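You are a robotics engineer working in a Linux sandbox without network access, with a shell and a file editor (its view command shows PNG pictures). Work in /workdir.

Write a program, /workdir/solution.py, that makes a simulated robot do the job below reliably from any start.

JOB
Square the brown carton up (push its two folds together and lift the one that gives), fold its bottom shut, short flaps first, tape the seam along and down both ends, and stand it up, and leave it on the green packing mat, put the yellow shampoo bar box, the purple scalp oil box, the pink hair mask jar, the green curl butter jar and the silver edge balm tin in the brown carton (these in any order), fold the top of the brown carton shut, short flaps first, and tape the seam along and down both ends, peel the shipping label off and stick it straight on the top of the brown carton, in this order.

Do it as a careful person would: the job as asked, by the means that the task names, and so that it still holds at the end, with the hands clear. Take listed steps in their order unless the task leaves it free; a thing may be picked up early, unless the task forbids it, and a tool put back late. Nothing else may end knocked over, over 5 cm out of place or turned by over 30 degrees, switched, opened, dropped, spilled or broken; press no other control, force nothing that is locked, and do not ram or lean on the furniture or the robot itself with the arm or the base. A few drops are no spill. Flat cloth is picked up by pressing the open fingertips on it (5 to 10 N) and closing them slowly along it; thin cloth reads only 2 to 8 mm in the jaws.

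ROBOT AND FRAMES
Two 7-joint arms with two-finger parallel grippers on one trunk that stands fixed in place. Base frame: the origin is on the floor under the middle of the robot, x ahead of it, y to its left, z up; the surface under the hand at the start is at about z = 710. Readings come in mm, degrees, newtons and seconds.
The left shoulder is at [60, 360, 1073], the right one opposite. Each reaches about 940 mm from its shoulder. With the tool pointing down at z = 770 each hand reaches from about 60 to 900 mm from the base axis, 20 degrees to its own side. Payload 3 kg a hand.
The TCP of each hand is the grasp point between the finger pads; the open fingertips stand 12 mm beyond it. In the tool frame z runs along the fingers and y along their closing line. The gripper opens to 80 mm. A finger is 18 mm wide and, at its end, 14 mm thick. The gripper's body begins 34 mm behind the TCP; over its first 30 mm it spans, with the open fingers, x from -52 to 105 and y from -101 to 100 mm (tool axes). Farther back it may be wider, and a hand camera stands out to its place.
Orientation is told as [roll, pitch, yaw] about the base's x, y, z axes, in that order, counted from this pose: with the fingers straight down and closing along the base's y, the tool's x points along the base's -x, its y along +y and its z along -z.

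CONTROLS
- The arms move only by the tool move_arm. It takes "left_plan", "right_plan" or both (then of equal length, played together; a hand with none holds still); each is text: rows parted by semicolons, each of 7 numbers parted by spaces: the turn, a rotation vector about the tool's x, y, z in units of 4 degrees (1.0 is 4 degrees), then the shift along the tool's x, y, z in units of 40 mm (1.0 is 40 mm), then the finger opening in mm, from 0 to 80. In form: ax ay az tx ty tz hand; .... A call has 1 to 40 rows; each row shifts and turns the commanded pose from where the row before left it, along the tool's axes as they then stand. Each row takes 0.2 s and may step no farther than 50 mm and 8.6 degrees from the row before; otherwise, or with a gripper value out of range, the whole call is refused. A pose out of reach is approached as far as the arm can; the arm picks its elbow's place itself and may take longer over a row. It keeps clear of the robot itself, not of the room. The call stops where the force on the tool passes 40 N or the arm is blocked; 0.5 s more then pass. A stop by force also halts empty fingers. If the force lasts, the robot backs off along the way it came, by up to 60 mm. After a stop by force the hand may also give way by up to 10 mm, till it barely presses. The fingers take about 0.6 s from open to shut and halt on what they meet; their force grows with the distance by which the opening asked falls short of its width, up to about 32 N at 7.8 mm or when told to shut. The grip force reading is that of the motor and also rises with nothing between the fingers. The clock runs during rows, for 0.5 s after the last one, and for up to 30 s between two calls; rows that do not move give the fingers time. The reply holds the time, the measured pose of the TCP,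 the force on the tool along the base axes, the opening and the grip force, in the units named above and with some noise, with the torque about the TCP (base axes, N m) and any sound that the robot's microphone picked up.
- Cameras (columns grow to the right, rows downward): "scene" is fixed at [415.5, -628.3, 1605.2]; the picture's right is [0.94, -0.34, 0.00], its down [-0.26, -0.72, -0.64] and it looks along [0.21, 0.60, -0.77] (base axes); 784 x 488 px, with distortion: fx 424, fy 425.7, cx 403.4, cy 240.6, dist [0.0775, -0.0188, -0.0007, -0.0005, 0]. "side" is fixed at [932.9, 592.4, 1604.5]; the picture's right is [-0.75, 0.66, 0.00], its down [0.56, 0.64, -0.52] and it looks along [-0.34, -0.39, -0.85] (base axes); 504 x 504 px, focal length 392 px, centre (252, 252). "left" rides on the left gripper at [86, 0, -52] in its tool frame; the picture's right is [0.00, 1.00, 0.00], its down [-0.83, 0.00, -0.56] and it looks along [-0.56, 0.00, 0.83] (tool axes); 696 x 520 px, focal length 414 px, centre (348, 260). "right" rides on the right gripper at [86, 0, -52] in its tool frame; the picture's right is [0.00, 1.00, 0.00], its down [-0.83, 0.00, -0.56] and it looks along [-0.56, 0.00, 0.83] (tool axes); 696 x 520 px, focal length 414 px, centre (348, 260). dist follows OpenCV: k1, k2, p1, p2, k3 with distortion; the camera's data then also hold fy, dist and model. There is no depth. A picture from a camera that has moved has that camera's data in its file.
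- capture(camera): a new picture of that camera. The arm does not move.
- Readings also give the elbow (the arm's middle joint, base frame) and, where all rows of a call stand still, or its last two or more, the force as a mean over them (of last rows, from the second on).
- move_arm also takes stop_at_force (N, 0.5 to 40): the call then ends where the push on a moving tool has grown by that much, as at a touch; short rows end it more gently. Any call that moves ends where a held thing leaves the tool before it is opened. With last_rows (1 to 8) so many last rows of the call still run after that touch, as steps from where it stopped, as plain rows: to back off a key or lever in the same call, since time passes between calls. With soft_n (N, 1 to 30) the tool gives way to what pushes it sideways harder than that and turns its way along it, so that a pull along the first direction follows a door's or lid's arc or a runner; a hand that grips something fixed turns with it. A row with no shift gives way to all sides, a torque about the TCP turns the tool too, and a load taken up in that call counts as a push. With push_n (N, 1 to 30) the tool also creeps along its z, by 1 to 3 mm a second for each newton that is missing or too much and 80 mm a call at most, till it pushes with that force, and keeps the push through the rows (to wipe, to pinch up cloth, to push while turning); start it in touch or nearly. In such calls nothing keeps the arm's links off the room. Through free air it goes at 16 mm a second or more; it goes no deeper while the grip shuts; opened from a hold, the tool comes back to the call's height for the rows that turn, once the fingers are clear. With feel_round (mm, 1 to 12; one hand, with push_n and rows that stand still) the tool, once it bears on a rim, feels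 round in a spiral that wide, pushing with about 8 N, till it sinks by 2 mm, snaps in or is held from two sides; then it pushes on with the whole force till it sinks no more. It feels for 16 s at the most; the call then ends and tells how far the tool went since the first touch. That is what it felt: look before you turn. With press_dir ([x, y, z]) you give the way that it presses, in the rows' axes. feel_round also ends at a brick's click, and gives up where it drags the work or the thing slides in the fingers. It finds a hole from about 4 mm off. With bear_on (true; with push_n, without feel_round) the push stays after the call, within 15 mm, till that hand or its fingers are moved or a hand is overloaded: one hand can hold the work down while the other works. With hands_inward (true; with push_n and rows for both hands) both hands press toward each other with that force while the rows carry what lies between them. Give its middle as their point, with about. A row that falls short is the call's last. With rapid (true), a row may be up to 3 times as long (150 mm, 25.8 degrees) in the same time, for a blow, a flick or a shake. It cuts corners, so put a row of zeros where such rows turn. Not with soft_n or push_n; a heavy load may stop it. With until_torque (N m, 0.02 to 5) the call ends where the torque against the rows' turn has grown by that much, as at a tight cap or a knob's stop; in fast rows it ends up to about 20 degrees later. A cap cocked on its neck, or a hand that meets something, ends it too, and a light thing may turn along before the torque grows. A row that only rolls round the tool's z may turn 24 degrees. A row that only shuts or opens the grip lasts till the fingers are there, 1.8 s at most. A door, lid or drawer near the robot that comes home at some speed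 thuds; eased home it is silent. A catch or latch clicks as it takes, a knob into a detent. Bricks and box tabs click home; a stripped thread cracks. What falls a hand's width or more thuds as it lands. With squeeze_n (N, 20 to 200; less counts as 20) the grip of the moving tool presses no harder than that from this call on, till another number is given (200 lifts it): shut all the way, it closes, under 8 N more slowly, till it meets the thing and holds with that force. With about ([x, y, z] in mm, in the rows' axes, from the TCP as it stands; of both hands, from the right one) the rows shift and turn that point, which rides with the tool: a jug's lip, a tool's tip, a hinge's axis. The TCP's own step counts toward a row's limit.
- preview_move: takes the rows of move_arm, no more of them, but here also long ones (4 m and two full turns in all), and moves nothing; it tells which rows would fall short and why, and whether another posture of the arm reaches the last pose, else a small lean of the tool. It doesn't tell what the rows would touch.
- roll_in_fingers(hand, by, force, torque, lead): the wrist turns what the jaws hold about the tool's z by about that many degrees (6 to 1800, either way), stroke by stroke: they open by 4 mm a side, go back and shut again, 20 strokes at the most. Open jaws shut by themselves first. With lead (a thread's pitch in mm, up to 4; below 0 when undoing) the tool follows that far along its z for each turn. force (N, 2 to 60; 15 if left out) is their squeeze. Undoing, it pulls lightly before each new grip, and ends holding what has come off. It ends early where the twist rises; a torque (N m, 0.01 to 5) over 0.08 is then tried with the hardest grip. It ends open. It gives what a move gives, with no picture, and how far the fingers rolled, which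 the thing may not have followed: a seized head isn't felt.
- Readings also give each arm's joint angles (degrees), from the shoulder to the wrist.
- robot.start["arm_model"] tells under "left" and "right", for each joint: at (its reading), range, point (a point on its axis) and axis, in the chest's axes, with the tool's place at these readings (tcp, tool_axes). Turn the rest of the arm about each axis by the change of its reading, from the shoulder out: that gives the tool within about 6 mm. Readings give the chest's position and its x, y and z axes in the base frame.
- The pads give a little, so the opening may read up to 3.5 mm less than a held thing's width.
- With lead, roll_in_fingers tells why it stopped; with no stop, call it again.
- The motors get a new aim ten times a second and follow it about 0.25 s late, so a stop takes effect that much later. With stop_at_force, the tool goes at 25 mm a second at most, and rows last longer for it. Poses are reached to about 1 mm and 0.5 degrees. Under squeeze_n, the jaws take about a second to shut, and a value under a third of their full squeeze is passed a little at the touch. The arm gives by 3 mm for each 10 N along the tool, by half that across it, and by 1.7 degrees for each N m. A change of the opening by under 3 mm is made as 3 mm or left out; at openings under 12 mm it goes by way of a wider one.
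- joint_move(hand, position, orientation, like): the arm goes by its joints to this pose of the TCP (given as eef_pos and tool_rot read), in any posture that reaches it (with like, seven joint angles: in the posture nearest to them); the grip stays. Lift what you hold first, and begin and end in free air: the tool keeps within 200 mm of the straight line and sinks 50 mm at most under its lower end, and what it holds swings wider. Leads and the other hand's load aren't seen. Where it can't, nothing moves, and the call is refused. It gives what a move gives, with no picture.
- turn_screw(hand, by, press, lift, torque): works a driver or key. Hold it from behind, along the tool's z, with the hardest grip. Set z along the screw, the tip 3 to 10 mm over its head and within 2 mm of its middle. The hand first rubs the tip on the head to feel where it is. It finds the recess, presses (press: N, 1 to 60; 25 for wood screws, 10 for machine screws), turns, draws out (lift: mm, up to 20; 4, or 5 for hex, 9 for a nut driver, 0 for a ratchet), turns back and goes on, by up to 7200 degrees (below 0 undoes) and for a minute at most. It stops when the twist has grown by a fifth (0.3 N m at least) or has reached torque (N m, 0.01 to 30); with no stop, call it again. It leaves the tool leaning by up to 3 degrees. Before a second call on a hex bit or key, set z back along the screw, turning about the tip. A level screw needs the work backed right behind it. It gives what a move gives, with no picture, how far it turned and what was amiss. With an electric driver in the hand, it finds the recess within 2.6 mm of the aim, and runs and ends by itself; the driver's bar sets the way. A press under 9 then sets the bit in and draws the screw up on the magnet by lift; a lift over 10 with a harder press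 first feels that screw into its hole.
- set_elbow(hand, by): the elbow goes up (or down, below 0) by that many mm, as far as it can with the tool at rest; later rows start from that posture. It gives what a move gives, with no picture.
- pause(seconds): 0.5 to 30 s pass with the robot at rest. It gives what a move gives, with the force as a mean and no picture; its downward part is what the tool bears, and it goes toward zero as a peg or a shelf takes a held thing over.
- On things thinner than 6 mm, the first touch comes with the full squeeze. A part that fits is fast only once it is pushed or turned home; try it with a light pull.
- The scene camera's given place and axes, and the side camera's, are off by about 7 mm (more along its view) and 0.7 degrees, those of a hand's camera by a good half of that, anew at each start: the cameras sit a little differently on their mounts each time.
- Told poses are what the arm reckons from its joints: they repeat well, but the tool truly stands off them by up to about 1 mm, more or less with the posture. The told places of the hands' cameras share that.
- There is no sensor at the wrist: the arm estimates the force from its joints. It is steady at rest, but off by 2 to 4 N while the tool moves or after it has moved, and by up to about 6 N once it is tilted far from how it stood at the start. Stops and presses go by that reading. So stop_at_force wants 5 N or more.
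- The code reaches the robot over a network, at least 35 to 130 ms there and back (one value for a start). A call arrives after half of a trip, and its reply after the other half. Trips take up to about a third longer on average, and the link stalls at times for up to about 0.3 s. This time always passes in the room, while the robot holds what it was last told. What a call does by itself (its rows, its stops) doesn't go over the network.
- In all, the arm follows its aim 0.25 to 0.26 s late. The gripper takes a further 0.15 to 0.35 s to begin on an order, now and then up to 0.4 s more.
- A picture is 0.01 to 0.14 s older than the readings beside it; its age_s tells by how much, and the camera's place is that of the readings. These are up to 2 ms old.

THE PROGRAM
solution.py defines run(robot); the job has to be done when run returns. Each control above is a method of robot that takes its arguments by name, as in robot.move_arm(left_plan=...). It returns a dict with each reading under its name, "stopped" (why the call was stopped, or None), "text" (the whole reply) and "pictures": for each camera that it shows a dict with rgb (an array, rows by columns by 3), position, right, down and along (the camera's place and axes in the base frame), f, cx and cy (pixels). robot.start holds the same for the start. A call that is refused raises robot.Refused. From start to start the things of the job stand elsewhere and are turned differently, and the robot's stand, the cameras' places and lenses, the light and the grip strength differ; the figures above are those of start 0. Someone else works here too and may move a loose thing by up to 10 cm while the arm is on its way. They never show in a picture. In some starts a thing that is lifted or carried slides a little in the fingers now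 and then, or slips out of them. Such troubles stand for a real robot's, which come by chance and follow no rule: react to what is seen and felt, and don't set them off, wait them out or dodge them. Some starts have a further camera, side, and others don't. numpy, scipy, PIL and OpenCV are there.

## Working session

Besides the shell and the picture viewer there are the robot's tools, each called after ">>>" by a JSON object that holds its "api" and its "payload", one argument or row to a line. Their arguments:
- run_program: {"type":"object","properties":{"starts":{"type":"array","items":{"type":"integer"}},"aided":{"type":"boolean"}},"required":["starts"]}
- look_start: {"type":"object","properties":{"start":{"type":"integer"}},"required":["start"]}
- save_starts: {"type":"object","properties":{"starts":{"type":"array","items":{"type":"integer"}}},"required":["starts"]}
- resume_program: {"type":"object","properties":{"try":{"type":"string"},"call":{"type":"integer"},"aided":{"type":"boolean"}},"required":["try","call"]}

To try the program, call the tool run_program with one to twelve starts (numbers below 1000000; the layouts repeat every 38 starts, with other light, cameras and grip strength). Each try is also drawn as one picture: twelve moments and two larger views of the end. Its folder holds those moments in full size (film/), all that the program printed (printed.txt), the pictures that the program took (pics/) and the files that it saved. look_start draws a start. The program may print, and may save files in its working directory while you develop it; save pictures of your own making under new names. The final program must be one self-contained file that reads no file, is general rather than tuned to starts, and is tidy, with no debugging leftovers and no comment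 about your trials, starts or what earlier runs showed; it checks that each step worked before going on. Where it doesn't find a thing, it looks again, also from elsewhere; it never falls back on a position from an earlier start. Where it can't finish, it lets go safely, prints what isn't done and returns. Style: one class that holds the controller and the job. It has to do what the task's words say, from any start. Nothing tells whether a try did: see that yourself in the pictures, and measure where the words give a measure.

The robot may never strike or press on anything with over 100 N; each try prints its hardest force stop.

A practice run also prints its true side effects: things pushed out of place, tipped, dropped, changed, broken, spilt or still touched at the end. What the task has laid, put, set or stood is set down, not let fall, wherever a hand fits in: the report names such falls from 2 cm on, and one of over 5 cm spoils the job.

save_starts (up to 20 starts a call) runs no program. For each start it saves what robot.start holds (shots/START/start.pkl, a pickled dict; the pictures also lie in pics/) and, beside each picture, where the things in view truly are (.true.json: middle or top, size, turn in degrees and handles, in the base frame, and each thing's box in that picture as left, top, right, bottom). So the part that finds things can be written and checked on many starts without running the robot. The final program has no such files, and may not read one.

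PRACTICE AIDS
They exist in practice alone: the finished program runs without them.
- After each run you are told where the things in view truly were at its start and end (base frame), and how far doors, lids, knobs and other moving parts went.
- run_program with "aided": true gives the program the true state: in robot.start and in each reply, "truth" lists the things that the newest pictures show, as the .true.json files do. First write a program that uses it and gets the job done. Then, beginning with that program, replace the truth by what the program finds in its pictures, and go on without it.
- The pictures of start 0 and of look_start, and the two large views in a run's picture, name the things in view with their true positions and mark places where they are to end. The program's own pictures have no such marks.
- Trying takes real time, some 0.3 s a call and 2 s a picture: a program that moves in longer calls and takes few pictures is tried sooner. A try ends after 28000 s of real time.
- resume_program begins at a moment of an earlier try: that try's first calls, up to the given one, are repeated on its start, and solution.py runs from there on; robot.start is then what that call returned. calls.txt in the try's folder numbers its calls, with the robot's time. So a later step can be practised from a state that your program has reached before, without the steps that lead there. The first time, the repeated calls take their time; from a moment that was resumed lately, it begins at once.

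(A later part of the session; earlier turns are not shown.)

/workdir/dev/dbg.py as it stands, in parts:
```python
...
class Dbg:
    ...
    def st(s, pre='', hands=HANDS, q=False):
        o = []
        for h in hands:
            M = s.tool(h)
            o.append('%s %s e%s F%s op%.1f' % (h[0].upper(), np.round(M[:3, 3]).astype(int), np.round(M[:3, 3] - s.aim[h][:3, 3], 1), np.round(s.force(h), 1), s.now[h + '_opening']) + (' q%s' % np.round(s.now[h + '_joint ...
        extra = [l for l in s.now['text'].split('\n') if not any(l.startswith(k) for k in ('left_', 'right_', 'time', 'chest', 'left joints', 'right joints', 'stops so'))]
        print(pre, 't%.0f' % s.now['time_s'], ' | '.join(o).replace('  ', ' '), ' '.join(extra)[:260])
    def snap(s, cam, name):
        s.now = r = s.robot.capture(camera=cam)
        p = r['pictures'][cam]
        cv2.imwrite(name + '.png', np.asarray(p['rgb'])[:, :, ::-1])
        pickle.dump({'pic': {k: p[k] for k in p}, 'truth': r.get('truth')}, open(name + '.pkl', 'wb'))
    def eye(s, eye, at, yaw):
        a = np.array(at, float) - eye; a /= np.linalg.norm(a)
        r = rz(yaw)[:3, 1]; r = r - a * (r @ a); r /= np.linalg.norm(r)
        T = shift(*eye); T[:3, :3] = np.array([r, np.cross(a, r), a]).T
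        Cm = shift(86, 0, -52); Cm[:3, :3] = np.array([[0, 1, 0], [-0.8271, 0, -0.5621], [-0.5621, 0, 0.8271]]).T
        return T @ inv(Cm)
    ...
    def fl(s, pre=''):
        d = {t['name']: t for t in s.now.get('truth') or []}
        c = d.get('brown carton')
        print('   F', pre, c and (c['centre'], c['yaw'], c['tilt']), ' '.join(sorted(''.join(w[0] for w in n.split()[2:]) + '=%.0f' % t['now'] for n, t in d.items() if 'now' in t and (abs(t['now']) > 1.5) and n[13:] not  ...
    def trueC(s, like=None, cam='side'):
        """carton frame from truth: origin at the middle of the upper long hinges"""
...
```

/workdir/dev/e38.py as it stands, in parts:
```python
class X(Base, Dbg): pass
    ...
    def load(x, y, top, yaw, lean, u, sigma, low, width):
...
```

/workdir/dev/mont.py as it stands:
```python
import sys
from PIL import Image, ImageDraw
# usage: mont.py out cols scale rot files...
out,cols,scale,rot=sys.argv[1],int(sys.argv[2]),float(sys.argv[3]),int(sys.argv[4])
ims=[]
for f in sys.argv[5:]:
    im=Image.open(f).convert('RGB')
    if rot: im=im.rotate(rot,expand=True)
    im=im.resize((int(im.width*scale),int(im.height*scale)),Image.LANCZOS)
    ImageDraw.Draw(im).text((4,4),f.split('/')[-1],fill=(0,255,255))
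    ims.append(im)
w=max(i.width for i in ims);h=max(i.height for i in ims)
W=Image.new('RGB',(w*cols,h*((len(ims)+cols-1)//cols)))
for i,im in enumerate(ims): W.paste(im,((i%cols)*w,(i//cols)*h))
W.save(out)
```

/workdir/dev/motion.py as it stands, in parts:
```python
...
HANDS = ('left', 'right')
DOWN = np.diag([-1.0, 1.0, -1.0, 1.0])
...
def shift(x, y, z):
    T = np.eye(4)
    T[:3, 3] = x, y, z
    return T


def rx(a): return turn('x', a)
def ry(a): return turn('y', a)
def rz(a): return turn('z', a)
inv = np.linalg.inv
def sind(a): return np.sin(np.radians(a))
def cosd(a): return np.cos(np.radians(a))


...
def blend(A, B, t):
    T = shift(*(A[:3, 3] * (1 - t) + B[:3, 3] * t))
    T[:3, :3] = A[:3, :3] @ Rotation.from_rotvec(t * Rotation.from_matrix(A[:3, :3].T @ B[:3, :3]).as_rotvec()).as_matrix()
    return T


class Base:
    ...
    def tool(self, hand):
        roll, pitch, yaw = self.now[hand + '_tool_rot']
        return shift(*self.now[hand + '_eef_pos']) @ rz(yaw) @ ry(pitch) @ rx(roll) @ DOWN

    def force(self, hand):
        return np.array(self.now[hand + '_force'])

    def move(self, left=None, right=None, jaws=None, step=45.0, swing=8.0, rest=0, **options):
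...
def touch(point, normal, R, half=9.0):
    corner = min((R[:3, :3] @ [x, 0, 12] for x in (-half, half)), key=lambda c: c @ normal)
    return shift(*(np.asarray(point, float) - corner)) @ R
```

View /workdir/v/m.png

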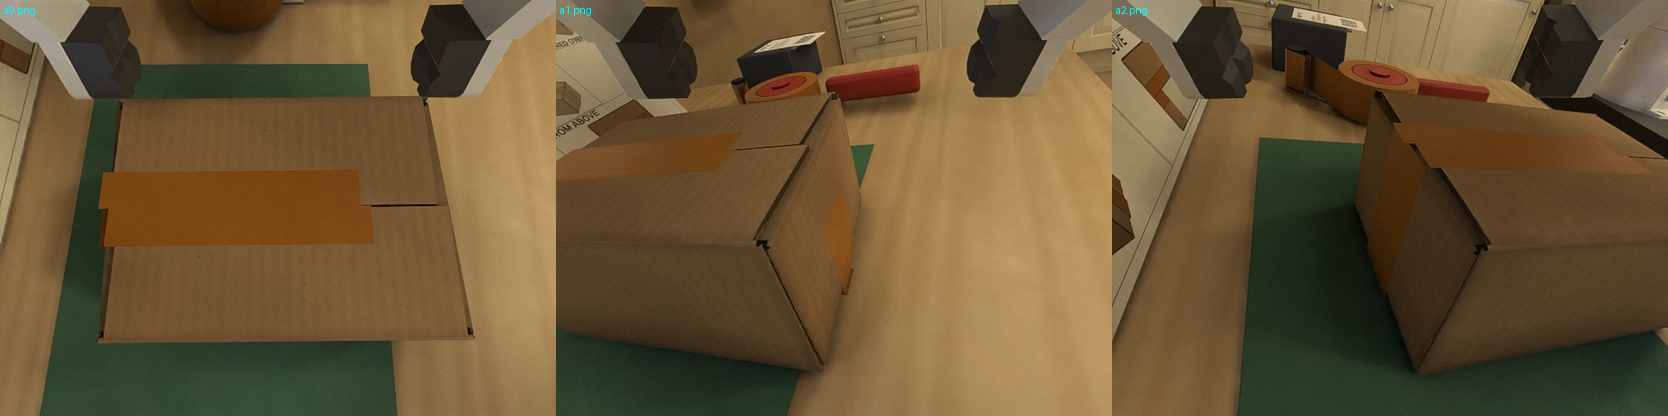

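```bash
cd /workdir && sed -n '359,372p' runs/047_start0/calls.txt
cat > dev/e44.py <<'EOF'
class X(Base, Dbg): pass
def run(robot):
    b = X(robot)
    b.jaws = {'left': 36, 'right': 0}
    grip = shift(-42, -17, 0) @ DOWN
    roller = shift(142, -52, 0)
    C = shift(608.5, 45.5, 814.7) @ rz(180)
    UP = np.eye(4); UP[:3, :3] = np.array([[0, 0, -1], [-1, 0, 0], [0, 1, 0]]).T
    def gun(u, z, lean=0): return C @ shift(u, 0, z) @ UP @ rz(lean) @ inv(roller) @ grip
    def go(*way, step=8):
        b.move(right=[gun(*w) for w in way], step=step, swing=3, rest=1); b.st(str(way[-1]), ['right'])
    go((-126, -60)); go((-110, -60), step=4)
    for z in (-52, -44, -36, -28, -20, -12, -4, 4, 13): go((-110, z))
    go((-96, 13)); go((-90, 11)); go((-70, 10))
EOF
cat dev/motion.py dev/dbg.py dev/e44.py > solution.py
```

```text
359 594.5 s capture
360 597.7 s move_arm
361 598.9 s move_arm
362 600.3 s move_arm
363 602.3 s move_arm
364 604.1 s move_arm
365 606.3 s move_arm
366 610.2 s move_arm
367 612.7 s move_arm
368 612.9 s capture
369 614.8 s move_arm
370 616.6 s move_arm
371 619.6 s move_arm
372 623.8 s move_arm
```

>>> {"api": "resume_program", "payload": {
  "try": "047_start0",
  "call": 368,
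  "aided": true
}}

```text
start 0: the program ran to its end; ended at 629 s after 14 calls; force stops 0; side effects: pk carton back top is still touched; pk carton front top is still touched; pk gun is still touched; picture: runs/051_start0/film.png
truly, at the start (base frame, mm): brown carton middle [675.0, 123.0, 714.0], turned -85.0 degrees; green packing mat top [660.0, 55.0, 712.0], turned -90.0 degrees; yellow shampoo bar box middle [687.0, 489.0, 725.0], turned -23.0 degrees; brown carton inside top [631.0, 119.0, 790.0], turned -85.0 degrees; purple scalp oil box middle [729.0, 384.0, 727.0], turned -65.0 degrees; pink hair mask jar middle [592.0, 341.0, 731.0], turned 34.0 degrees; green curl butter jar middle [403.0, 332.0, 731.0], turned 111.0 degrees; silver edge balm tin middle [920.0, 211.0, 724.0], turned 70.0 degrees; shipping label middle [706.0, -417.0, 785.0], turned -95.0 degrees; brown carton back bottom flap middle [600.0, -34.0, 723.0], turned to 0.0 degrees (shut 90.0, open 0.0); brown carton right bottom flap middle [607.0, -64.0, 716.0], turned to -0.0 degrees (shut 90.0, open 0.0); brown carton back wall middle [689.0, -26.0, 723.0], turned to 178.0 degrees (shut 90.0, open 0.0); brown carton front bottom flap middle [586.0, 115.0, 714.0], turned to 0.0 degrees (shut 90.0, open 0.0); brown carton right wall middle [692.0, -56.0, 716.0], turned to 2.0 degrees (shut 90.0, open 0.0); brown carton left bottom flap middle [588.0, 146.0, 720.0], turned to 0.0 degrees (shut 90.0, open 0.0); red tape gun middle [620.0, -250.0, 739.0], turned 0.0 degrees
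truly, at the end (base frame, mm): brown carton middle [612.0, -32.0, 764.0], turned -180.0 degrees; shipping label middle [706.0, -417.0, 785.0], turned -95.0 degrees; brown carton right top flap middle [539.0, 46.0, 811.0], turned to 90.0 degrees (shut 90.0, open 0.0); red tape gun middle [731.0, 46.0, 970.0], turned 130.0 degrees; brown carton right wall middle [501.0, 45.0, 764.0], turned to 87.5 degrees (shut 90.0, open 0.0); brown carton back top flap middle [605.0, 84.0, 815.0], turned to 90.3 degrees (shut 90.0, open 0.0); brown carton front top flap middle [612.0, 7.0, 815.0], turned to 90.3 degrees (shut 90.0, open 0.0); brown carton back wall middle [605.0, 122.0, 764.0], turned to 92.5 degrees (shut 90.0, open 0.0); brown carton left top flap middle [677.0, 44.0, 811.0], turned to 90.0 degrees (shut 90.0, open 0.0); brown carton left wall middle [715.0, 46.0, 764.0], turned to 87.5 degrees (shut 90.0, open 0.0); carton leaflet middle [961.0, -69.0, 843.0], turned -90.0 degrees
truly, parts that move: brown carton back bottom flap turns from 90 (shut) to 0 (open) degrees: 0 at the start, 0 to 0 on the way, 0 at the end; brown carton right bottom flap turns from 90 (shut) to 0 (open) degrees: -0 at the start, -0 to -0 on the way, -0 at the end; brown carton back wall turns from 90 (shut) to 0 (open) degrees: 178 at the start, 92.5 to 178 on the way, 92.5 at the end; brown carton front bottom flap turns from 90 (shut) to 0 (open) degrees: 0 at the start, 0 to 0 on the way, 0 at the end; brown carton right wall turns from 90 (shut) to 0 (open) degrees: 2 at the start, 2 to 87.5 on the way, 87.5 at the end; brown carton left bottom flap turns from 90 (shut) to 0 (open) degrees: 0 at the start, 0 to 0 on the way, 0 at the end; brown carton back top flap turns from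 90 (shut) to 0 (open) degrees: 51.2 at the start, 51.2 to 90.3 on the way, 90.3 at the end; brown carton front top flap turns from 90 (shut) to 0 (open) degrees: 52.8 at the start, 52.8 to 90.3 on the way, 90.3 at the end
(-126, -60) t614 R [769 46 940] e[-0.3 0.3 0.8] F[-0.8 -1. -3.6] op21.8 
(-110, -60) t616 R [756 45 940] e[ 2.3 -0.5 1.5] F[ 3.9 -0.9 -5.9] op21.8 heard: rip
(-110, -52) t617 R [755 45 947] e[ 1.6 -0.3 0.1] F[ 3.5 -0.9 -5.8] op22.1 
(-110, -44) t618 R [755 45 955] e[ 1.8 -0.4 0.2] F[ 2.  0. -4.9] op22.1 heard: snap, rip
(-110, -36) t619 R [755 45 963] e[ 1.6 -0.2 0.6] F[ 2.9 -1.4 -4.9] op22.1 heard: rip
(-110, -28) t620 R [755 45 972] e[ 1.6 -0.8 0.9] F[ 2. -0.8 -4.3] op22.1 
(-110, -20) t621 R [755 45 979] e[ 1.7 -0.7 0.3] F[ 2.  0.8 -6.2] op22.1 
(-110, -12) t622 R [755 44 988] e[ 1.7 -1.1 0.8] F[ 1.2 0. -4.2] op22.1 heard: rip
(-110, -4) t623 R [755 45 995] e[ 1.3 -0.3 0.4] F[ 1.5 -0.1 -4.9] op22.1 
(-110, 4) t624 R [ 754  46 1005] e[0.6 0.2 1.9] F[ 0.9 -1.2 -1.7] op22.1 heard: rip
(-110, 13) t626 R [ 754  46 1012] e[0. 0.5 0.3] F[-1.8 -0.9 -4.7] op21.8 
(-96, 13) t627 R [ 740  46 1012] e[0.2 1. 0.5] F[-2.7 0.7 -4.7] op21.8 
(-90, 11) t628 R [ 733  46 1012] e[-0.1 0.5 2.6] F[-1.8 0.2 2. ] op21.8 
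(-70, 10) t629 R [ 714  46 1012] e[0.1 0.5 3.4] F[-0.5 -1.1 3.1] op21.8 heard: rip
```

```bash
cd /workdir
cat > dev/e45.py <<'EOF'
class X(Base, Dbg): pass
def run(robot):
    b = X(robot)
    def view(y, x=430, z=1090, tilt=12): return shift(x, y, z) @ ry(tilt) @ DOWN
    b.move(view(400), view(-380), rest=1); b.st('a', q=True); b.snap('left', 'l0'); b.snap('right', 'r0')
    b.move(view(80), rest=1); b.st('b', q=True); b.snap('left', 'l1')
    b.move(view(400), view(-20), rest=1); b.st('c', q=True); b.snap('right', 'r1')
    b.move(right=view(-380)); b.snap('scene', 'c0')
EOF
cat dev/motion.py dev/dbg.py dev/e45.py > solution.py
```

```text
(no output)
```

>>> {"api": "run_program", "payload": {
  "starts": [1,2,3,4],
  "aided": true
}}

```text
start 1: the program ran to its end; ended at 12 s after 9 calls; force stops 0; side effects: none; picture: runs/052_start1/film.png
truly, at the start (base frame, mm): brown carton middle [697.0, 243.0, 714.0], turned -147.0 degrees; green packing mat top [760.0, 155.0, 712.0], turned -90.0 degrees; yellow shampoo bar box middle [585.0, 519.0, 725.0], turned 135.0 degrees; brown carton inside top [673.0, 281.0, 790.0], turned -147.0 degrees; purple scalp oil box middle [792.0, 544.0, 727.0], turned -161.0 degrees; pink hair mask jar middle [881.0, 450.0, 731.0], turned 81.0 degrees; green curl butter jar middle [654.0, 613.0, 731.0], turned 45.0 degrees; silver edge balm tin middle [782.0, 408.0, 724.0], turned 80.0 degrees; shipping label middle [651.0, -298.0, 785.0], turned -99.0 degrees; brown carton right top flap middle [592.0, 74.0, 716.0], turned to -0.0 degrees (shut 90.0, open 0.0); brown carton back top flap middle [620.0, 87.0, 723.0], turned to 0.0 degrees (shut 90.0, open 0.0); brown carton back wall middle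 [571.0, 162.0, 723.0], turned to 178.0 degrees (shut 90.0, open 0.0); brown carton front bottom flap middle [649.0, 318.0, 714.0], turned to 0.0 degrees (shut 90.0, open 0.0); brown carton left bottom flap middle [676.0, 331.0, 720.0], turned to 0.0 degrees (shut 90.0, open 0.0); brown carton back bottom flap middle [523.0, 236.0, 723.0], turned to 0.0 degrees (shut 90.0, open 0.0); brown carton right bottom flap middle [500.0, 216.0, 716.0], turned to -0.0 degrees (shut 90.0, open 0.0)
truly, at the end (base frame, mm): brown carton middle [697.0, 243.0, 714.0], turned -147.0 degrees; green packing mat top [760.0, 155.0, 712.0], turned -90.0 degrees; yellow shampoo bar box middle [585.0, 519.0, 725.0], turned 135.0 degrees; brown carton inside top [673.0, 281.0, 790.0], turned -147.0 degrees; purple scalp oil box middle [792.0, 544.0, 727.0], turned -161.0 degrees; pink hair mask jar middle [881.0, 450.0, 731.0], turned 81.0 degrees; green curl butter jar middle [654.0, 613.0, 731.0], turned 45.0 degrees; silver edge balm tin middle [782.0, 408.0, 724.0], turned 80.0 degrees; shipping label middle [651.0, -298.0, 785.0], turned -99.0 degrees; brown carton back bottom flap middle [523.0, 236.0, 723.0], turned to 0.0 degrees (shut 90.0, open 0.0); brown carton right bottom flap middle [500.0, 216.0, 716.0], turned to -0.0 degrees (shut 90.0, open 0.0); label feeder middle [677.0, -302.0, 747.0], turned -99.0 degrees; brown carton front bottom flap middle [649.0, 318.0, 714.0], turned to 0.0 degrees (shut 90.0, open 0.0); brown carton left bottom flap middle [676.0, 331.0, 720.0], turned to 0.0 degrees (shut 90.0, open 0.0)
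truly, parts that move: brown carton right top flap turns from 90 (shut) to 0 (open) degrees: -0 at the start, -0 to -0 on the way, -0 at the end; brown carton back top flap turns from 90 (shut) to 0 (open) degrees: 0 at the start, 0 to 0 on the way, 0 at the end; brown carton back wall turns from 90 (shut) to 0 (open) degrees: 178 at the start, 178 to 178 on the way, 178 at the end; brown carton front bottom flap turns from 90 (shut) to 0 (open) degrees: 0 at the start, 0 to 0 on the way, 0 at the end; brown carton left bottom flap turns from 90 (shut) to 0 (open) degrees: 0 at the start, 0 to 0 on the way, 0 at the end; brown carton back bottom flap turns from 90 (shut) to 0 (open) degrees: 0 at the start, 0 to 0 on the way, 0 at the end; brown carton right bottom flap turns from 90 (shut) to 0 (open) degrees: -0 at the start, -0 to -0 on the way, -0 at the end; brown carton right wall turns from 90 (shut) to 0 (open) degrees: 2 at the start, 2 to 2 on the way, 2 at the end
a t3 L [ 430 400 1090] e[-0.2 -0.1 0.5] F[-1.1 0.5 -0.5] op79.9 q[ -8 -24  2 139  0 77 -6] | R [ 430 -380 1090] e[0.4 0.4 0.2] F[-0.2 -0.1 0.3] op79.9 q[ 11 -25 -13 139 -5 78  2] 
b t6 L [ 430  80 1090] e[-0.1 -0.1 -0.2] F[-1.  1.2 -0.7] op79.9 q[ 7 -10 26 125 11 75 28] | R [ 430 -380 1090] e[0.1 0.1 0.3] F[-0.1 0.5 0.7] op79.9 q[ 11 -25 -13 139 -5 78  2] 
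c t8 L [ 430 400 1090] e[0. 0.1 0. ] F[-0.7 -0.3 -0.5] op79.9 q[ -7 -24  1 139 -1 77 -6] | R [ 430 -20 1090] e[-0.4 0.2 0.2] F[-0.9 -0.2 1. ] op79.9 q[ 29 -3 11 118  8 75 37]

start 2: the program ran to its end; ended at 11 s after 9 calls; force stops 0; side effects: none; picture: runs/052_start2/film.png
truly, at the start (base frame, mm): brown carton middle [637.0, 166.0, 714.0], turned -97.0 degrees; green packing mat top [610.0, 105.0, 712.0], turned -90.0 degrees; yellow shampoo bar box middle [767.0, 472.0, 725.0], turned 104.0 degrees; brown carton inside top [593.0, 172.0, 790.0], turned -97.0 degrees; purple scalp oil box middle [629.0, 429.0, 727.0], turned -55.0 degrees; pink hair mask jar middle [377.0, 135.0, 731.0], turned -26.0 degrees; green curl butter jar middle [537.0, 554.0, 731.0], turned 9.0 degrees; silver edge balm tin middle [344.0, 316.0, 724.0], turned -122.0 degrees; shipping label middle [611.0, -358.0, 785.0], turned -96.0 degrees; brown carton back bottom flap middle [530.0, 29.0, 723.0], turned to 0.0 degrees (shut 90.0, open 0.0); brown carton back wall middle [618.0, 17.0, 723.0], turned to 178.0 degrees (shut 90.0, open 0.0); red tape gun middle [555.0, -192.0, 739.0], turned -3.0 degrees; brown carton back top flap middle [706.0, 6.0, 723.0], turned to 0.0 degrees (shut 90.0, open 0.0); brown carton front bottom flap middle [549.0, 177.0, 714.0], turned to 0.0 degrees (shut 90.0, open 0.0); brown carton left bottom flap middle [557.0, 207.0, 720.0], turned to 0.0 degrees (shut 90.0, open 0.0); brown carton left wall middle [641.0, 196.0, 720.0], turned to 2.0 degrees (shut 90.0, open 0.0)
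truly, at the end (base frame, mm): brown carton middle [637.0, 166.0, 714.0], turned -97.0 degrees; green packing mat top [610.0, 105.0, 712.0], turned -90.0 degrees; yellow shampoo bar box middle [767.0, 472.0, 725.0], turned 104.0 degrees; brown carton inside top [593.0, 172.0, 790.0], turned -97.0 degrees; purple scalp oil box middle [629.0, 429.0, 727.0], turned -55.0 degrees; pink hair mask jar middle [377.0, 135.0, 731.0], turned -26.0 degrees; green curl butter jar middle [537.0, 554.0, 731.0], turned 9.0 degrees; silver edge balm tin middle [344.0, 316.0, 724.0], turned -122.0 degrees; shipping label middle [611.0, -358.0, 785.0], turned -96.0 degrees; label feeder middle [637.0, -361.0, 747.0], turned -96.0 degrees; red tape gun middle [555.0, -192.0, 739.0], turned -3.0 degrees; brown carton left bottom flap middle [557.0, 207.0, 720.0], turned to 0.0 degrees (shut 90.0, open 0.0)
truly, parts that move: brown carton back bottom flap turns from 90 (shut) to 0 (open) degrees: 0 at the start, 0 to 0 on the way, 0 at the end; brown carton back wall turns from 90 (shut) to 0 (open) degrees: 178 at the start, 178 to 178 on the way, 178 at the end; brown carton back top flap turns from 90 (shut) to 0 (open) degrees: 0 at the start, 0 to 0 on the way, 0 at the end; brown carton front bottom flap turns from 90 (shut) to 0 (open) degrees: 0 at the start, 0 to 0 on the way, 0 at the end; brown carton left bottom flap turns from 90 (shut) to 0 (open) degrees: 0 at the start, 0 to 0 on the way, 0 at the end; brown carton left wall turns from 90 (shut) to 0 (open) degrees: 2 at the start, 2 to 2 on the way, 2 at the end; brown carton right bottom flap turns from 90 (shut) to 0 (open) degrees: -0 at the start, -0 to -0 on the way, -0 at the end; brown carton right wall turns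 from 90 (shut) to 0 (open) degrees: 2 at the start, 2 to 2 on the way, 2 at the end
a t3 L [ 430 400 1090] e[ 0.2 -0.2 -0.2] F[ 0.6 -1.3 -0.9] op80.1 q[-43 -29 33 138 12 79 -18] | R [ 429 -380 1090] e[-1.1 -0.1 -0.2] F[ 1.5 2.1 -0.1] op80.1 q[ 10 -25 -12 139 -5 78  2] 
b t5 L [ 430  80 1090] e[ 0.3 -0.1 -0.5] F[ 1.1 -1.2 1. ] op80.1 q[-36 -23 64 124 26 80 16] | R [ 430 -381 1090] e[-0.3 -0.7 -0.1] F[0.1 1.5 1.1] op80.1 q[ 10 -25 -12 139 -5 78  2] 
c t8 L [ 430 400 1090] e[ 0.1 -0.1 0.1] F[ 0.1 -2.4 -0.1] op80.1 q[-43 -29 33 138 13 79 -19] | R [ 430 -20 1090] e[-0.2 0.1 -0.3] F[-0.3 0.7 0.7] op80.1 q[ 27 -3 12 118  9 75 36]

start 3: the program ran to its end; ended at 11 s after 9 calls; force stops 0; side effects: none; picture: runs/052_start3/film.png
truly, at the start (base frame, mm): brown carton middle [625.0, 136.0, 714.0], turned -84.0 degrees; green packing mat top [610.0, 105.0, 712.0], turned -90.0 degrees; yellow shampoo bar box middle [650.0, 475.0, 725.0], turned 120.0 degrees; brown carton inside top [580.0, 131.0, 790.0], turned -84.0 degrees; purple scalp oil box middle [739.0, 345.0, 728.0], turned 96.0 degrees; pink hair mask jar middle [489.0, 379.0, 731.0], turned -72.0 degrees; green curl butter jar middle [755.0, 495.0, 731.0], turned -111.0 degrees; silver edge balm tin middle [624.0, 353.0, 724.0], turned -87.0 degrees; shipping label middle [552.0, -367.0, 785.0], turned -92.0 degrees; brown carton back bottom flap middle [552.0, -23.0, 723.0], turned to 0.0 degrees (shut 90.0, open 0.0); brown carton right bottom flap middle [559.0, -53.0, 716.0], turned to -0.0 degrees (shut 90.0, open 0.0); brown carton front bottom flap middle [536.0, 126.0, 714.0], turned to 0.0 degrees (shut 90.0, open 0.0); brown carton back wall middle [641.0, -14.0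, 723.0], turned to 178.0 degrees (shut 90.0, open 0.0); brown carton left bottom flap middle [537.0, 156.0, 720.0], turned to 0.0 degrees (shut 90.0, open 0.0); brown carton left wall middle [621.0, 165.0, 720.0], turned to 2.0 degrees (shut 90.0, open 0.0); red tape gun middle [615.0, -194.0, 739.0], turned -8.0 degrees
truly, at the end (base frame, mm): brown carton middle [625.0, 136.0, 714.0], turned -84.0 degrees; green packing mat top [610.0, 105.0, 712.0], turned -90.0 degrees; yellow shampoo bar box middle [650.0, 475.0, 725.0], turned 120.0 degrees; brown carton inside top [580.0, 131.0, 790.0], turned -84.0 degrees; purple scalp oil box middle [739.0, 345.0, 728.0], turned 96.0 degrees; pink hair mask jar middle [489.0, 379.0, 731.0], turned -72.0 degrees; green curl butter jar middle [755.0, 495.0, 731.0], turned -111.0 degrees; silver edge balm tin middle [624.0, 353.0, 724.0], turned -87.0 degrees; shipping label middle [552.0, -367.0, 785.0], turned -92.0 degrees; label feeder middle [578.0, -367.0, 747.0], turned -92.0 degrees; red tape gun middle [615.0, -194.0, 739.0], turned -8.0 degrees
truly, parts that move: brown carton back bottom flap turns from 90 (shut) to 0 (open) degrees: 0 at the start, 0 to 0 on the way, 0 at the end; brown carton right bottom flap turns from 90 (shut) to 0 (open) degrees: -0 at the start, -0 to -0 on the way, -0 at the end; brown carton front bottom flap turns from 90 (shut) to 0 (open) degrees: 0 at the start, 0 to 0 on the way, 0 at the end; brown carton back wall turns from 90 (shut) to 0 (open) degrees: 178 at the start, 178 to 178 on the way, 178 at the end; brown carton left bottom flap turns from 90 (shut) to 0 (open) degrees: 0 at the start, 0 to 0 on the way, 0 at the end; brown carton left wall turns from 90 (shut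) to 0 (open) degrees: 2 at the start, 2 to 2 on the way, 2 at the end; brown carton right wall turns from 90 (shut) to 0 (open) degrees: 2 at the start, 2 to 2 on the way, 2 at the end
a t3 L [ 430 400 1090] e[-0.3 0.  0.3] F[-0.3 0. -0.1] op80.2 q[-12 -25  6 139  1 77 -7] | R [ 430 -379 1090] e[0.1 0.7 0.5] F[-0.7 -1.9 -0.2] op80.2 q[ 16 -26 -17 139 -7 78  4] 
b t5 L [ 430  80 1090] e[ 0.5 -0.2 0.1] F[0.2 0.8 0.3] op80.2 q[ 3 -11 30 124 12 76 28] | R [ 431 -380 1090] e[0.9 0.1 0.2] F[0.5 0. 0.3] op80.2 q[ 16 -26 -17 139 -7 78  4] 
c t8 L [ 430 400 1090] e[-0.3 0.3 0.1] F[-0.7 1.8 -0.4] op80.2 q[-12 -24  6 139  1 77 -7] | R [ 429 -20 1090] e[-0.6 -0.1 -0.5] F[-0.4 -0.9 0.7] op80.2 q[ 32 -3  8 118  8 75 37]

start 4: the program ran to its end; ended at 11 s after 9 calls; force stops 0; side effects: none; picture: runs/052_start4/film.png
truly, at the start (base frame, mm): brown carton middle [503.0, -34.0, 715.0], turned -174.0 degrees; green packing mat top [610.0, -45.0, 712.0], turned -90.0 degrees; yellow shampoo bar box middle [499.0, 333.0, 725.0], turned -167.0 degrees; brown carton inside top [496.0, 10.0, 792.0], turned -174.0 degrees; purple scalp oil box middle [753.0, 284.0, 727.0], turned 96.0 degrees; pink hair mask jar middle [686.0, 390.0, 731.0], turned -170.0 degrees; green curl butter jar middle [460.0, 235.0, 731.0], turned -87.0 degrees; silver edge balm tin middle [615.0, 210.0, 724.0], turned -23.0 degrees; shipping label middle [511.0, -519.0, 785.0], turned -91.0 degrees; brown carton left bottom flap middle [525.0, 53.0, 722.0], turned to 0.0 degrees (shut 90.0, open 0.0); brown carton left top flap middle [541.0, -116.0, 723.0], turned to 0.0 degrees (shut 90.0, open 0.0); brown carton front bottom flap middle [494.0, 54.0, 715.0], turned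 to 0.0 degrees (shut 90.0, open 0.0); brown carton front top flap middle [512.0, -123.0, 715.0], turned to 0.2 degrees (shut 90.0, open 0.0); brown carton left wall middle [533.0, -31.0, 723.0], turned to 2.0 degrees (shut 90.0, open 0.0); carton leaflet middle [894.0, -138.0, 843.0], turned -98.0 degrees; red tape gun middle [598.0, -348.0, 739.0], turned 1.0 degrees
truly, at the end (base frame, mm): green packing mat top [610.0, -45.0, 712.0], turned -90.0 degrees; yellow shampoo bar box middle [499.0, 333.0, 725.0], turned -167.0 degrees; brown carton inside top [496.0, 10.0, 792.0], turned -174.0 degrees; purple scalp oil box middle [753.0, 284.0, 727.0], turned 96.0 degrees; pink hair mask jar middle [686.0, 390.0, 731.0], turned -170.0 degrees; green curl butter jar middle [460.0, 235.0, 731.0], turned -87.0 degrees; silver edge balm tin middle [615.0, 210.0, 724.0], turned -23.0 degrees; shipping label middle [511.0, -519.0, 785.0], turned -91.0 degrees; label feeder middle [537.0, -519.0, 747.0], turned -91.0 degrees; red tape gun middle [598.0, -348.0, 739.0], turned 1.0 degrees; brown carton back top flap middle [362.0, -137.0, 720.0], turned to 0.0 degrees (shut 90.0, open 0.0)
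truly, parts that move: brown carton left bottom flap turns from 90 (shut) to 0 (open) degrees: 0 at the start, 0 to 0 on the way, 0 at the end; brown carton left top flap turns from 90 (shut) to 0 (open) degrees: 0 at the start, 0 to 0 on the way, 0 at the end; brown carton front bottom flap turns from 90 (shut) to 0 (open) degrees: 0 at the start, 0 to 0 on the way, 0 at the end; brown carton front top flap turns from 90 (shut) to 0 (open) degrees: 0.2 at the start, 0.2 to 0.2 on the way, 0.2 at the end; brown carton left wall turns from 90 (shut) to 0 (open) degrees: 2 at the start, 2 to 2 on the way, 2 at the end; brown carton back top flap turns from 90 (shut) to 0 (open) degrees: 0 at the start, 0 to 0 on the way, 0 at the end; brown carton back bottom flap turns from 90 (shut) to 0 (open) degrees: 0 at the start, 0 to 0 on the way, 0 at the end; brown carton right bottom flap turns from 90 (shut) to 0 (open) degrees: 0 at the start, 0 to 0 on the way, 0 at the end
a t2 L [ 430 400 1090] e[-0.4 -0.5 0.5] F[-0.4 -0.2 -0.9] op80.0 q[ 0 -25 -5 139 -3 77 -3] | R [ 430 -380 1090] e[-0.3 0.5 0.1] F[ 0.2 0.2 -0.5] op80.0 q[ 5 -25 -7 139 -3 78  0] 
b t5 L [ 430  80 1090] e[ 0.2 -0.2 0.1] F[1.5 0. 0. ] op80.0 q[ 16 -10 18 125 10 75 30] | R [ 430 -379 1090] e[0. 0.6 0. ] F[ 0.9 0.9 -1.3] op80.0 q[ 5 -25 -7 139 -3 78  0] 
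c t8 L [ 430 400 1090] e[ 0.2 0.5 -0.2] F[-1. -0.3 -1.3] op80.0 q[ 0 -24 -5 139 -3 77 -3] | R [ 429 -19 1089] e[-0.8 0.6 -0.6] F[-0.1 0.7 -0.8] op80.0 q[ 21 -3 18 118  9 75 36]
```

```bash
cd /workdir; ls -d runs/05*; stat -c '%y %n' runs/05[2-5]*/l0.png runs/05[2-5]*/c0.png
```

```text
runs/050_start0
runs/051_start0
runs/052_start1
runs/052_start2
runs/052_start3
runs/052_start4
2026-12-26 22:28:41.059827057 +0000 runs/052_start1/l0.png
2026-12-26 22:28:42.231827100 +0000 runs/052_start2/l0.png
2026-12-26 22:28:40.875827050 +0000 runs/052_start3/l0.png
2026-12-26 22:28:40.507827037 +0000 runs/052_start4/l0.png
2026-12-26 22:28:56.123827608 +0000 runs/052_start1/c0.png
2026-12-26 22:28:57.203827647 +0000 runs/052_start2/c0.png
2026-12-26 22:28:55.279827577 +0000 runs/052_start3/c0.png
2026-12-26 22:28:54.083827533 +0000 runs/052_start4/c0.png
```

```bash
cd /workdir; python3 dev/mont.py v/m.png 4 0.62 0 runs/052_start1/{l0,l1,r1,r0}.png runs/052_start4/{l0,l1,r1,r0}.png runs/052_start2/{l0,l1,r1,r0}.png
```

```text
(no output)
```

View /workdir/v/m.png

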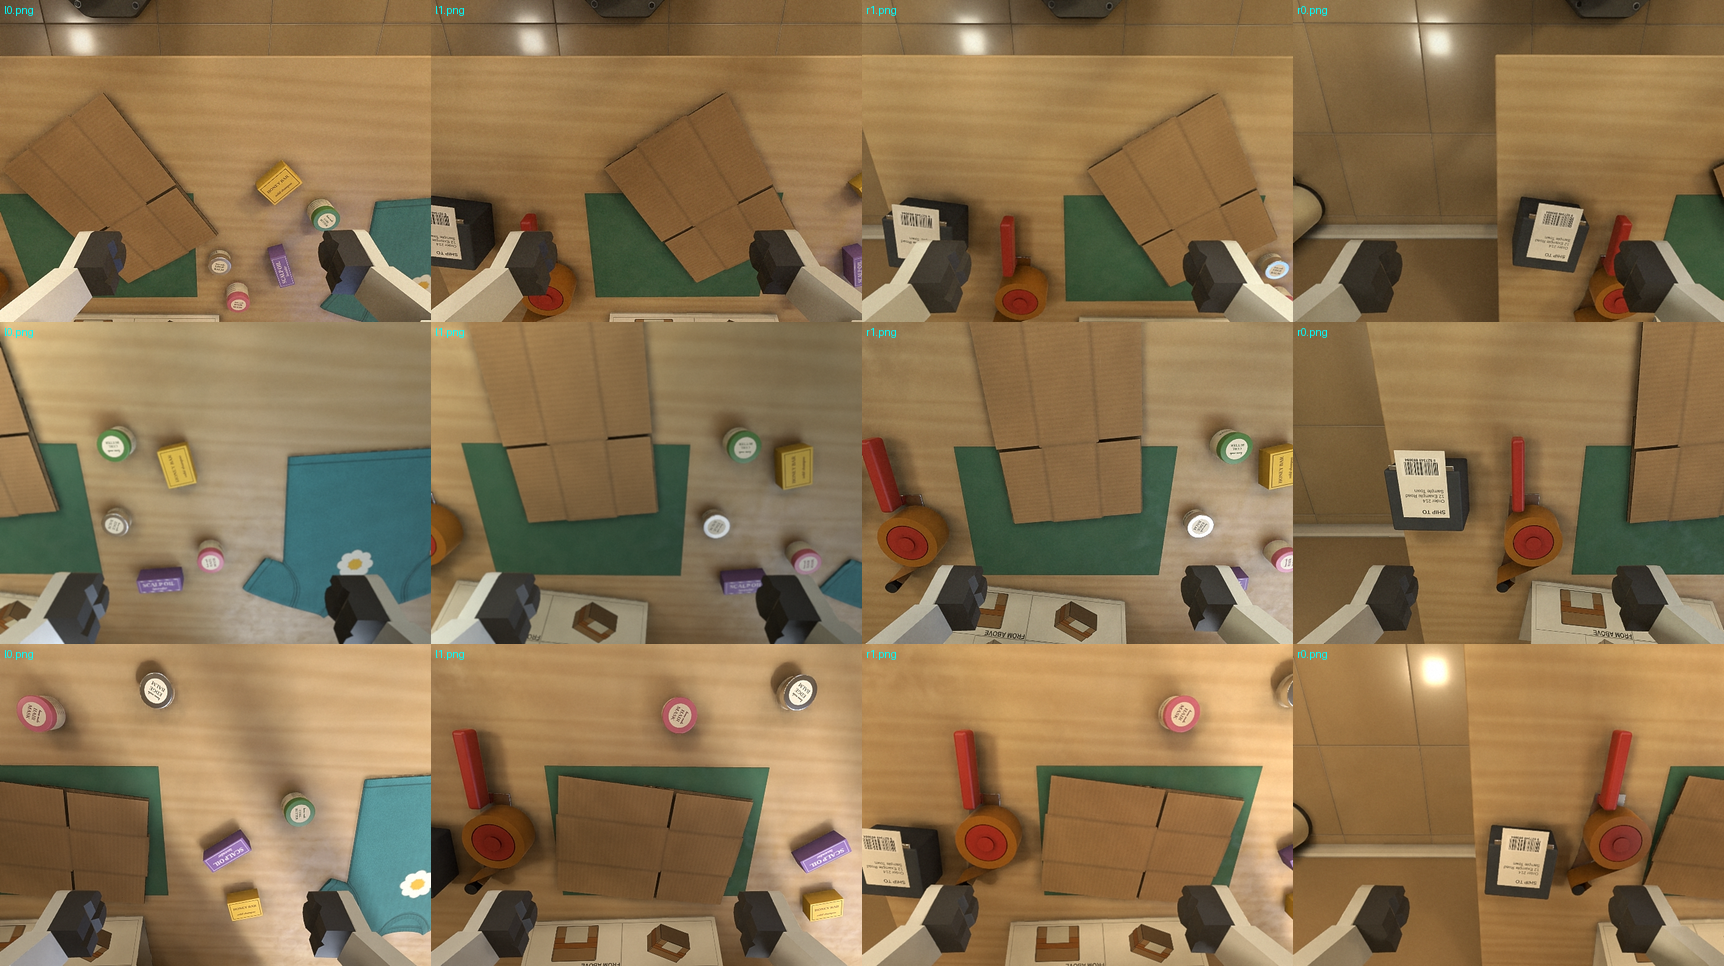

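```bash
cd /workdir && cat > dev/tr.py <<'EOF'
import json, glob, pickle
def things(s):
    d={}
    for f in glob.glob(f'/workdir/shots/{s}/pics/*.true.json'):
        j=json.load(open(f)); j=j if isinstance(j,list) else j['things']
        for t in j: d.setdefault(t['name'],t)
    return d
def start(s): return pickle.load(open(f'/workdir/shots/{s}/start.pkl','rb'))
EOF
python3 - <<'EOF'
import sys; sys.path.insert(0,'dev')
from motion import *; from tr import *
np.set_printoptions(suppress=True,linewidth=200)
class R: pass
for s in range(38):
    r=R(); r.start=start(s); b=Base(r); o=[]
    for h in HANDS[:1]:
        p=r.start['pictures'][h]; T=b.tool(h)
        pos=(inv(T)@np.r_[p['position'],1])[:3]; al=T[:3,:3].T@p['along']; ri=T[:3,:3].T@p['right']
        o.append('%s pitch %.1f r%s f%.0f %s %s'%(np.round(pos),np.degrees(np.arctan2(-al[0],al[2])),np.round(ri,2),p['f'],p['rgb'].shape[:2],'dist' in p))
    q=r.start['pictures']['right']; T=b.tool('right')
    print(s,*o,np.round((inv(T)@np.r_[q['position'],1])[:3]),r.start['chest position'],list(r.start['pictures']))
EOF
```

```text
0 [ 87.   0. -52.] pitch 34.2 r[-0.  1.  0.] f414 (520, 696) False [ 87.  -0. -53.] [0.0, 0.0, 1073.2] ['scene', 'right', 'left', 'side']
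1 [ 86.   0. -52.] pitch 34.2 r[0. 1. 0.] f414 (520, 696) False [ 87.   0. -53.] [0.1, 0.1, 1072.7] ['scene', 'right', 'left', 'side']
2 [ 86.  -1. -52.] pitch 34.1 r[0. 1. 0.] f414 (520, 696) False [ 86.   0. -52.] [-0.0, 0.1, 1073.0] ['scene', 'right', 'left', 'side']
3 [ 86.   0. -52.] pitch 34.3 r[ 0.  1. -0.] f414 (520, 696) False [ 87.   1. -53.] [0.0, -0.2, 1073.0] ['scene', 'right', 'left', 'side']
4 [ 86.  -0. -53.] pitch 34.2 r[0. 1. 0.] f414 (520, 696) False [ 87.   0. -52.] [-0.1, -0.2, 1073.0] ['scene', 'right', 'left', 'side']
5 [ 86.   0. -52.] pitch 34.3 r[ 0.  1. -0.] f414 (520, 696) False [ 87.   0. -52.] [0.2, -0.1, 1072.8] ['scene', 'right', 'left', 'side']
6 [ 87.   0. -53.] pitch 34.2 r[-0.  1. -0.] f414 (520, 696) False [ 86.  -0. -53.] [0.0, 0.1, 1072.9] ['scene', 'right', 'left', 'side']
7 [ 87.   1. -52.] pitch 34.2 r[-0.  1. -0.] f414 (520, 696) False [ 87.  -0. -53.] [-0.2, -0.0, 1072.9] ['scene', 'right', 'left', 'side']
8 [ 86.   1. -52.] pitch 34.2 r[-0.  1.  0.] f414 (520, 696) False [ 87.   1. -53.] [0.1, -0.1, 1072.9] ['scene', 'right', 'left', 'side']
9 [ 86.  -1. -52.] pitch 34.3 r[0. 1. 0.] f414 (520, 696) False [ 86.   0. -52.] [-0.1, -0.0, 1072.9] ['scene', 'right', 'left', 'side']
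10 [ 86.   1. -52.] pitch 34.3 r[0. 1. 0.] f414 (520, 696) False [ 87.   0. -53.] [0.1, -0.2, 1072.9] ['scene', 'right', 'left', 'side']
11 [ 87.  -0. -52.] pitch 34.1 r[-0.  1. -0.] f414 (520, 696) False [ 86.  -0. -53.] [0.2, -0.1, 1073.1] ['scene', 'right', 'left', 'side']
12 [ 87.  -0. -53.] pitch 34.2 r[-0.  1. -0.] f414 (520, 696) False [ 86.  -0. -53.] [0.0, -0.0, 1073.0] ['scene', 'right', 'left', 'side']
13 [ 86.  -0. -52.] pitch 34.2 r[ 0.  1. -0.] f414 (520, 696) False [ 86.   0. -53.] [0.0, 0.2, 1073.0] ['scene', 'right', 'left', 'side']
14 [ 86.   0. -52.] pitch 34.2 r[0. 1. 0.] f414 (520, 696) False [ 87.   0. -52.] [-0.0, 0.0, 1073.2] ['scene', 'right', 'left', 'side']
15 [ 87.   0. -53.] pitch 34.2 r[-0.  1.  0.] f414 (520, 696) False [ 86.  -0. -53.] [-0.0, 0.0, 1073.1] ['scene', 'right', 'left', 'side']
16 [ 86.  -1. -53.] pitch 34.2 r[0. 1. 0.] f414 (520, 696) False [ 86.   0. -53.] [0.1, 0.1, 1073.1] ['scene', 'right', 'left', 'side']
17 [ 87.   0. -52.] pitch 34.3 r[0. 1. 0.] f414 (520, 696) False [ 86.   0. -51.] [-0.0, 0.0, 1072.8] ['scene', 'right', 'left', 'side']
18 [ 84.   1. -50.] pitch 34.2 r[ 0.  1. -0.] f414 (520, 696) False [ 87.   0. -53.] [0.0, 0.0, 1073.0] ['scene', 'right', 'left', 'side']
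19 [ 87.   1. -53.] pitch 34.3 r[ 0.  1. -0.] f414 (520, 696) False [ 87.  -0. -53.] [0.3, -0.1, 1073.0] ['scene', 'right', 'left', 'side']
20 [ 87.   1. -53.] pitch 34.1 r[-0.  1.  0.] f414 (520, 696) False [ 87.  -0. -53.] [-0.3, -0.0, 1072.9] ['scene', 'right', 'left', 'side']
21 [ 86.  -0. -52.] pitch 34.2 r[-0.  1. -0.] f414 (520, 696) False [ 86.   0. -52.] [-0.0, -0.1, 1073.0] ['scene', 'right', 'left', 'side']
22 [ 86.   1. -52.] pitch 34.3 r[-0.  1.  0.] f414 (520, 696) False [ 87.   0. -53.] [0.0, -0.0, 1073.0] ['scene', 'right', 'left', 'side']
23 [ 86.   0. -52.] pitch 34.2 r[-0.  1.  0.] f414 (520, 696) False [ 87.   1. -53.] [0.0, -0.0, 1073.0] ['scene', 'right', 'left', 'side']
24 [ 86.  -1. -52.] pitch 34.3 r[ 0.  1. -0.] f414 (520, 696) False [ 86.   0. -53.] [-0.0, 0.1, 1072.9] ['scene', 'right', 'left', 'side']
25 [ 87.   0. -52.] pitch 34.2 r[-0.  1. -0.] f414 (520, 696) False [ 86.  -1. -52.] [-0.0, 0.0, 1073.0] ['scene', 'right', 'left', 'side']
26 [ 86.   0. -53.] pitch 34.2 r[0. 1. 0.] f414 (520, 696) False [ 87.   0. -52.] [0.0, -0.0, 1072.8] ['scene', 'right', 'left', 'side']
27 [ 87.   0. -52.] pitch 34.2 r[-0.  1. -0.] f414 (520, 696) False [ 87.   0. -53.] [0.0, -0.1, 1072.9] ['scene', 'right', 'left', 'side']
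28 [ 87.  -1. -52.] pitch 34.3 r[0. 1. 0.] f414 (520, 696) False [ 86.  -0. -53.] [-0.0, 0.2, 1073.0] ['scene', 'right', 'left', 'side']
29 [ 86.  -1. -52.] pitch 34.2 r[-0.  1.  0.] f414 (520, 696) False [ 86.   0. -53.] [-0.1, 0.0, 1073.0] ['scene', 'right', 'left', 'side']
30 [ 86.   0. -52.] pitch 34.2 r[-0.  1.  0.] f414 (520, 696) False [ 87.   0. -52.] [-0.0, 0.0, 1073.0] ['scene', 'right', 'left', 'side']
31 [ 86.  -0. -52.] pitch 34.2 r[ 0.  1. -0.] f414 (520, 696) False [ 86.   0. -53.] [-0.0, 0.1, 1072.9] ['scene', 'right', 'left', 'side']
32 [ 86.   1. -52.] pitch 34.3 r[-0.  1.  0.] f414 (520, 696) False [ 87.   0. -53.] [-0.2, -0.0, 1073.1] ['scene', 'right', 'left', 'side']
33 [ 86.  -1. -52.] pitch 34.2 r[-0.  1.  0.] f414 (520, 696) False [ 86.   0. -53.] [0.0, 0.0, 1073.0] ['scene', 'right', 'left', 'side']
34 [ 87.   1. -52.] pitch 34.2 r[0. 1. 0.] f414 (520, 696) False [ 87.  -0. -53.] [0.1, 0.0, 1073.0] ['scene', 'right', 'left', 'side']
35 [ 87.   0. -52.] pitch 34.2 r[ 0.  1. -0.] f414 (520, 696) False [ 86.  -1. -53.] [-0.0, 0.1, 1073.0] ['scene', 'right', 'left', 'side']
36 [ 86.  -1. -52.] pitch 34.2 r[0. 1. 0.] f414 (520, 696) False [ 86.   0. -53.] [-0.1, -0.1, 1073.1] ['scene', 'right', 'left', 'side']
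37 [ 86.  -1. -52.] pitch 34.2 r[-0.  1.  0.] f414 (520, 696) False [ 86.   0. -53.] [-0.0, -0.1, 1073.2] ['scene', 'right', 'left', 'side']
```

```bash
cd /workdir && cat > dev/e46.py <<'EOF'
class X(Base, Dbg): pass
def run(robot):
    b = X(robot)
    b.jaws = {'left': 80, 'right': 80}
    S = shift(641, 42, 885) @ rz(-2.6)
    def spush(side, a, r=42, gap=0):
        u = 105 - r * sind(a) + (3.5 + gap) * cosd(a); z = r * cosd(a) + (3.5 + gap) * sind(a)
        corner = 54 if a < 85 else 42
        return S @ shift(0, side * u, z) @ rx(-side * 5) @ shift(0, side * corner, 12) @ DOWN
    def sarc(angles, **k):
        b.move([spush(1, a, **k) for a in angles], [spush(-1, a, **k) for a in angles], step=12); b.st('a%d' % angles[-1]); b.fl()
    sarc([50, 70, 84, 90, 100, 110, 120, 130, 140]); sarc([150]); sarc([156]); sarc([162]); b.now = robot.pause(seconds=5); b.fl(); sarc([150, 130, 110, 100, 90, 84, 70, 50, 30])
    b.move(*[shift(0, 0, 90) @ b.aim[h] for h in HANDS], jaws={'left': 40, 'right': 40})
    C = b.trueC(90)
    def pinch(C, z=62): return C @ shift(55, -77.5, z) @ rz(180) @ DOWN, C @ shift(-55, 77.5, z) @ DOWN
    b.move(*pinch(C, 130))
    b.move(*pinch(C), step=25); b.move(jaws={'left': 0, 'right': 0}); b.st('pinched'); b.fl()
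    path = [blend(C, shift(635, -25, 889) @ rz(179.9), t) for t in np.linspace(0, 1, 13)[1:]]
    b.move([pinch(c)[0] for c in path], [pinch(c)[1] for c in path]); b.st('turned', q=True); b.fl()
    b.move(jaws={'left': 30, 'right': 30}); b.move(*pinch(path[-1], 130)); S = b.trueC(0)
    def face(S, side, half, a, r, tilt, gap=0, x=0):
        n = np.array([0, cosd(a), sind(a)])
        p = np.array([x, half - r * sind(a), r * cosd(a)]) + (3.5 + gap) * n
        return S @ rz(0 if side > 0 else 180) @ touch(p, n, rx(-tilt) @ rz(-90) @ DOWN)
    push = lambda s, a, gap=0: face(S, s, 75, a, 52 - a / 12, 25, gap, 0)
    b.move(*[shift(0, 0, 70) @ push(s, 0, gap=20) for s in (1, -1)], jaws={'left': 80, 'right': 80}); b.move(*[push(s, 0, gap=15) for s in (1, -1)])
    def arc(angles, **k):
        ok = b.move(*[[push(s, a, **k) for a in angles] for s in (1, -1)], step=12); b.st('a%d' % angles[-1]); b.fl()
        assert ok and max(np.linalg.norm(b.force(h)) for h in HANDS) < 25
    arc([0, 10, 20]); arc([30]); arc([45, 60]); arc([75, 85]); arc([92, 98]); b.snap('side', 's2')
    b.now = robot.pause(seconds=4); b.st('held'); b.fl()
    b.move(*[[push(s, a) for a in (90, 75, 60, 45)] + [shift(0, 0, 60) @ push(s, 40)] for s in (1, -1)], step=15); b.snap('side', 's3'); b.fl(); b.trueC(0, None)
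EOF
cat dev/motion.py dev/dbg.py dev/e46.py > solution.py
```

```text
(no output)
```

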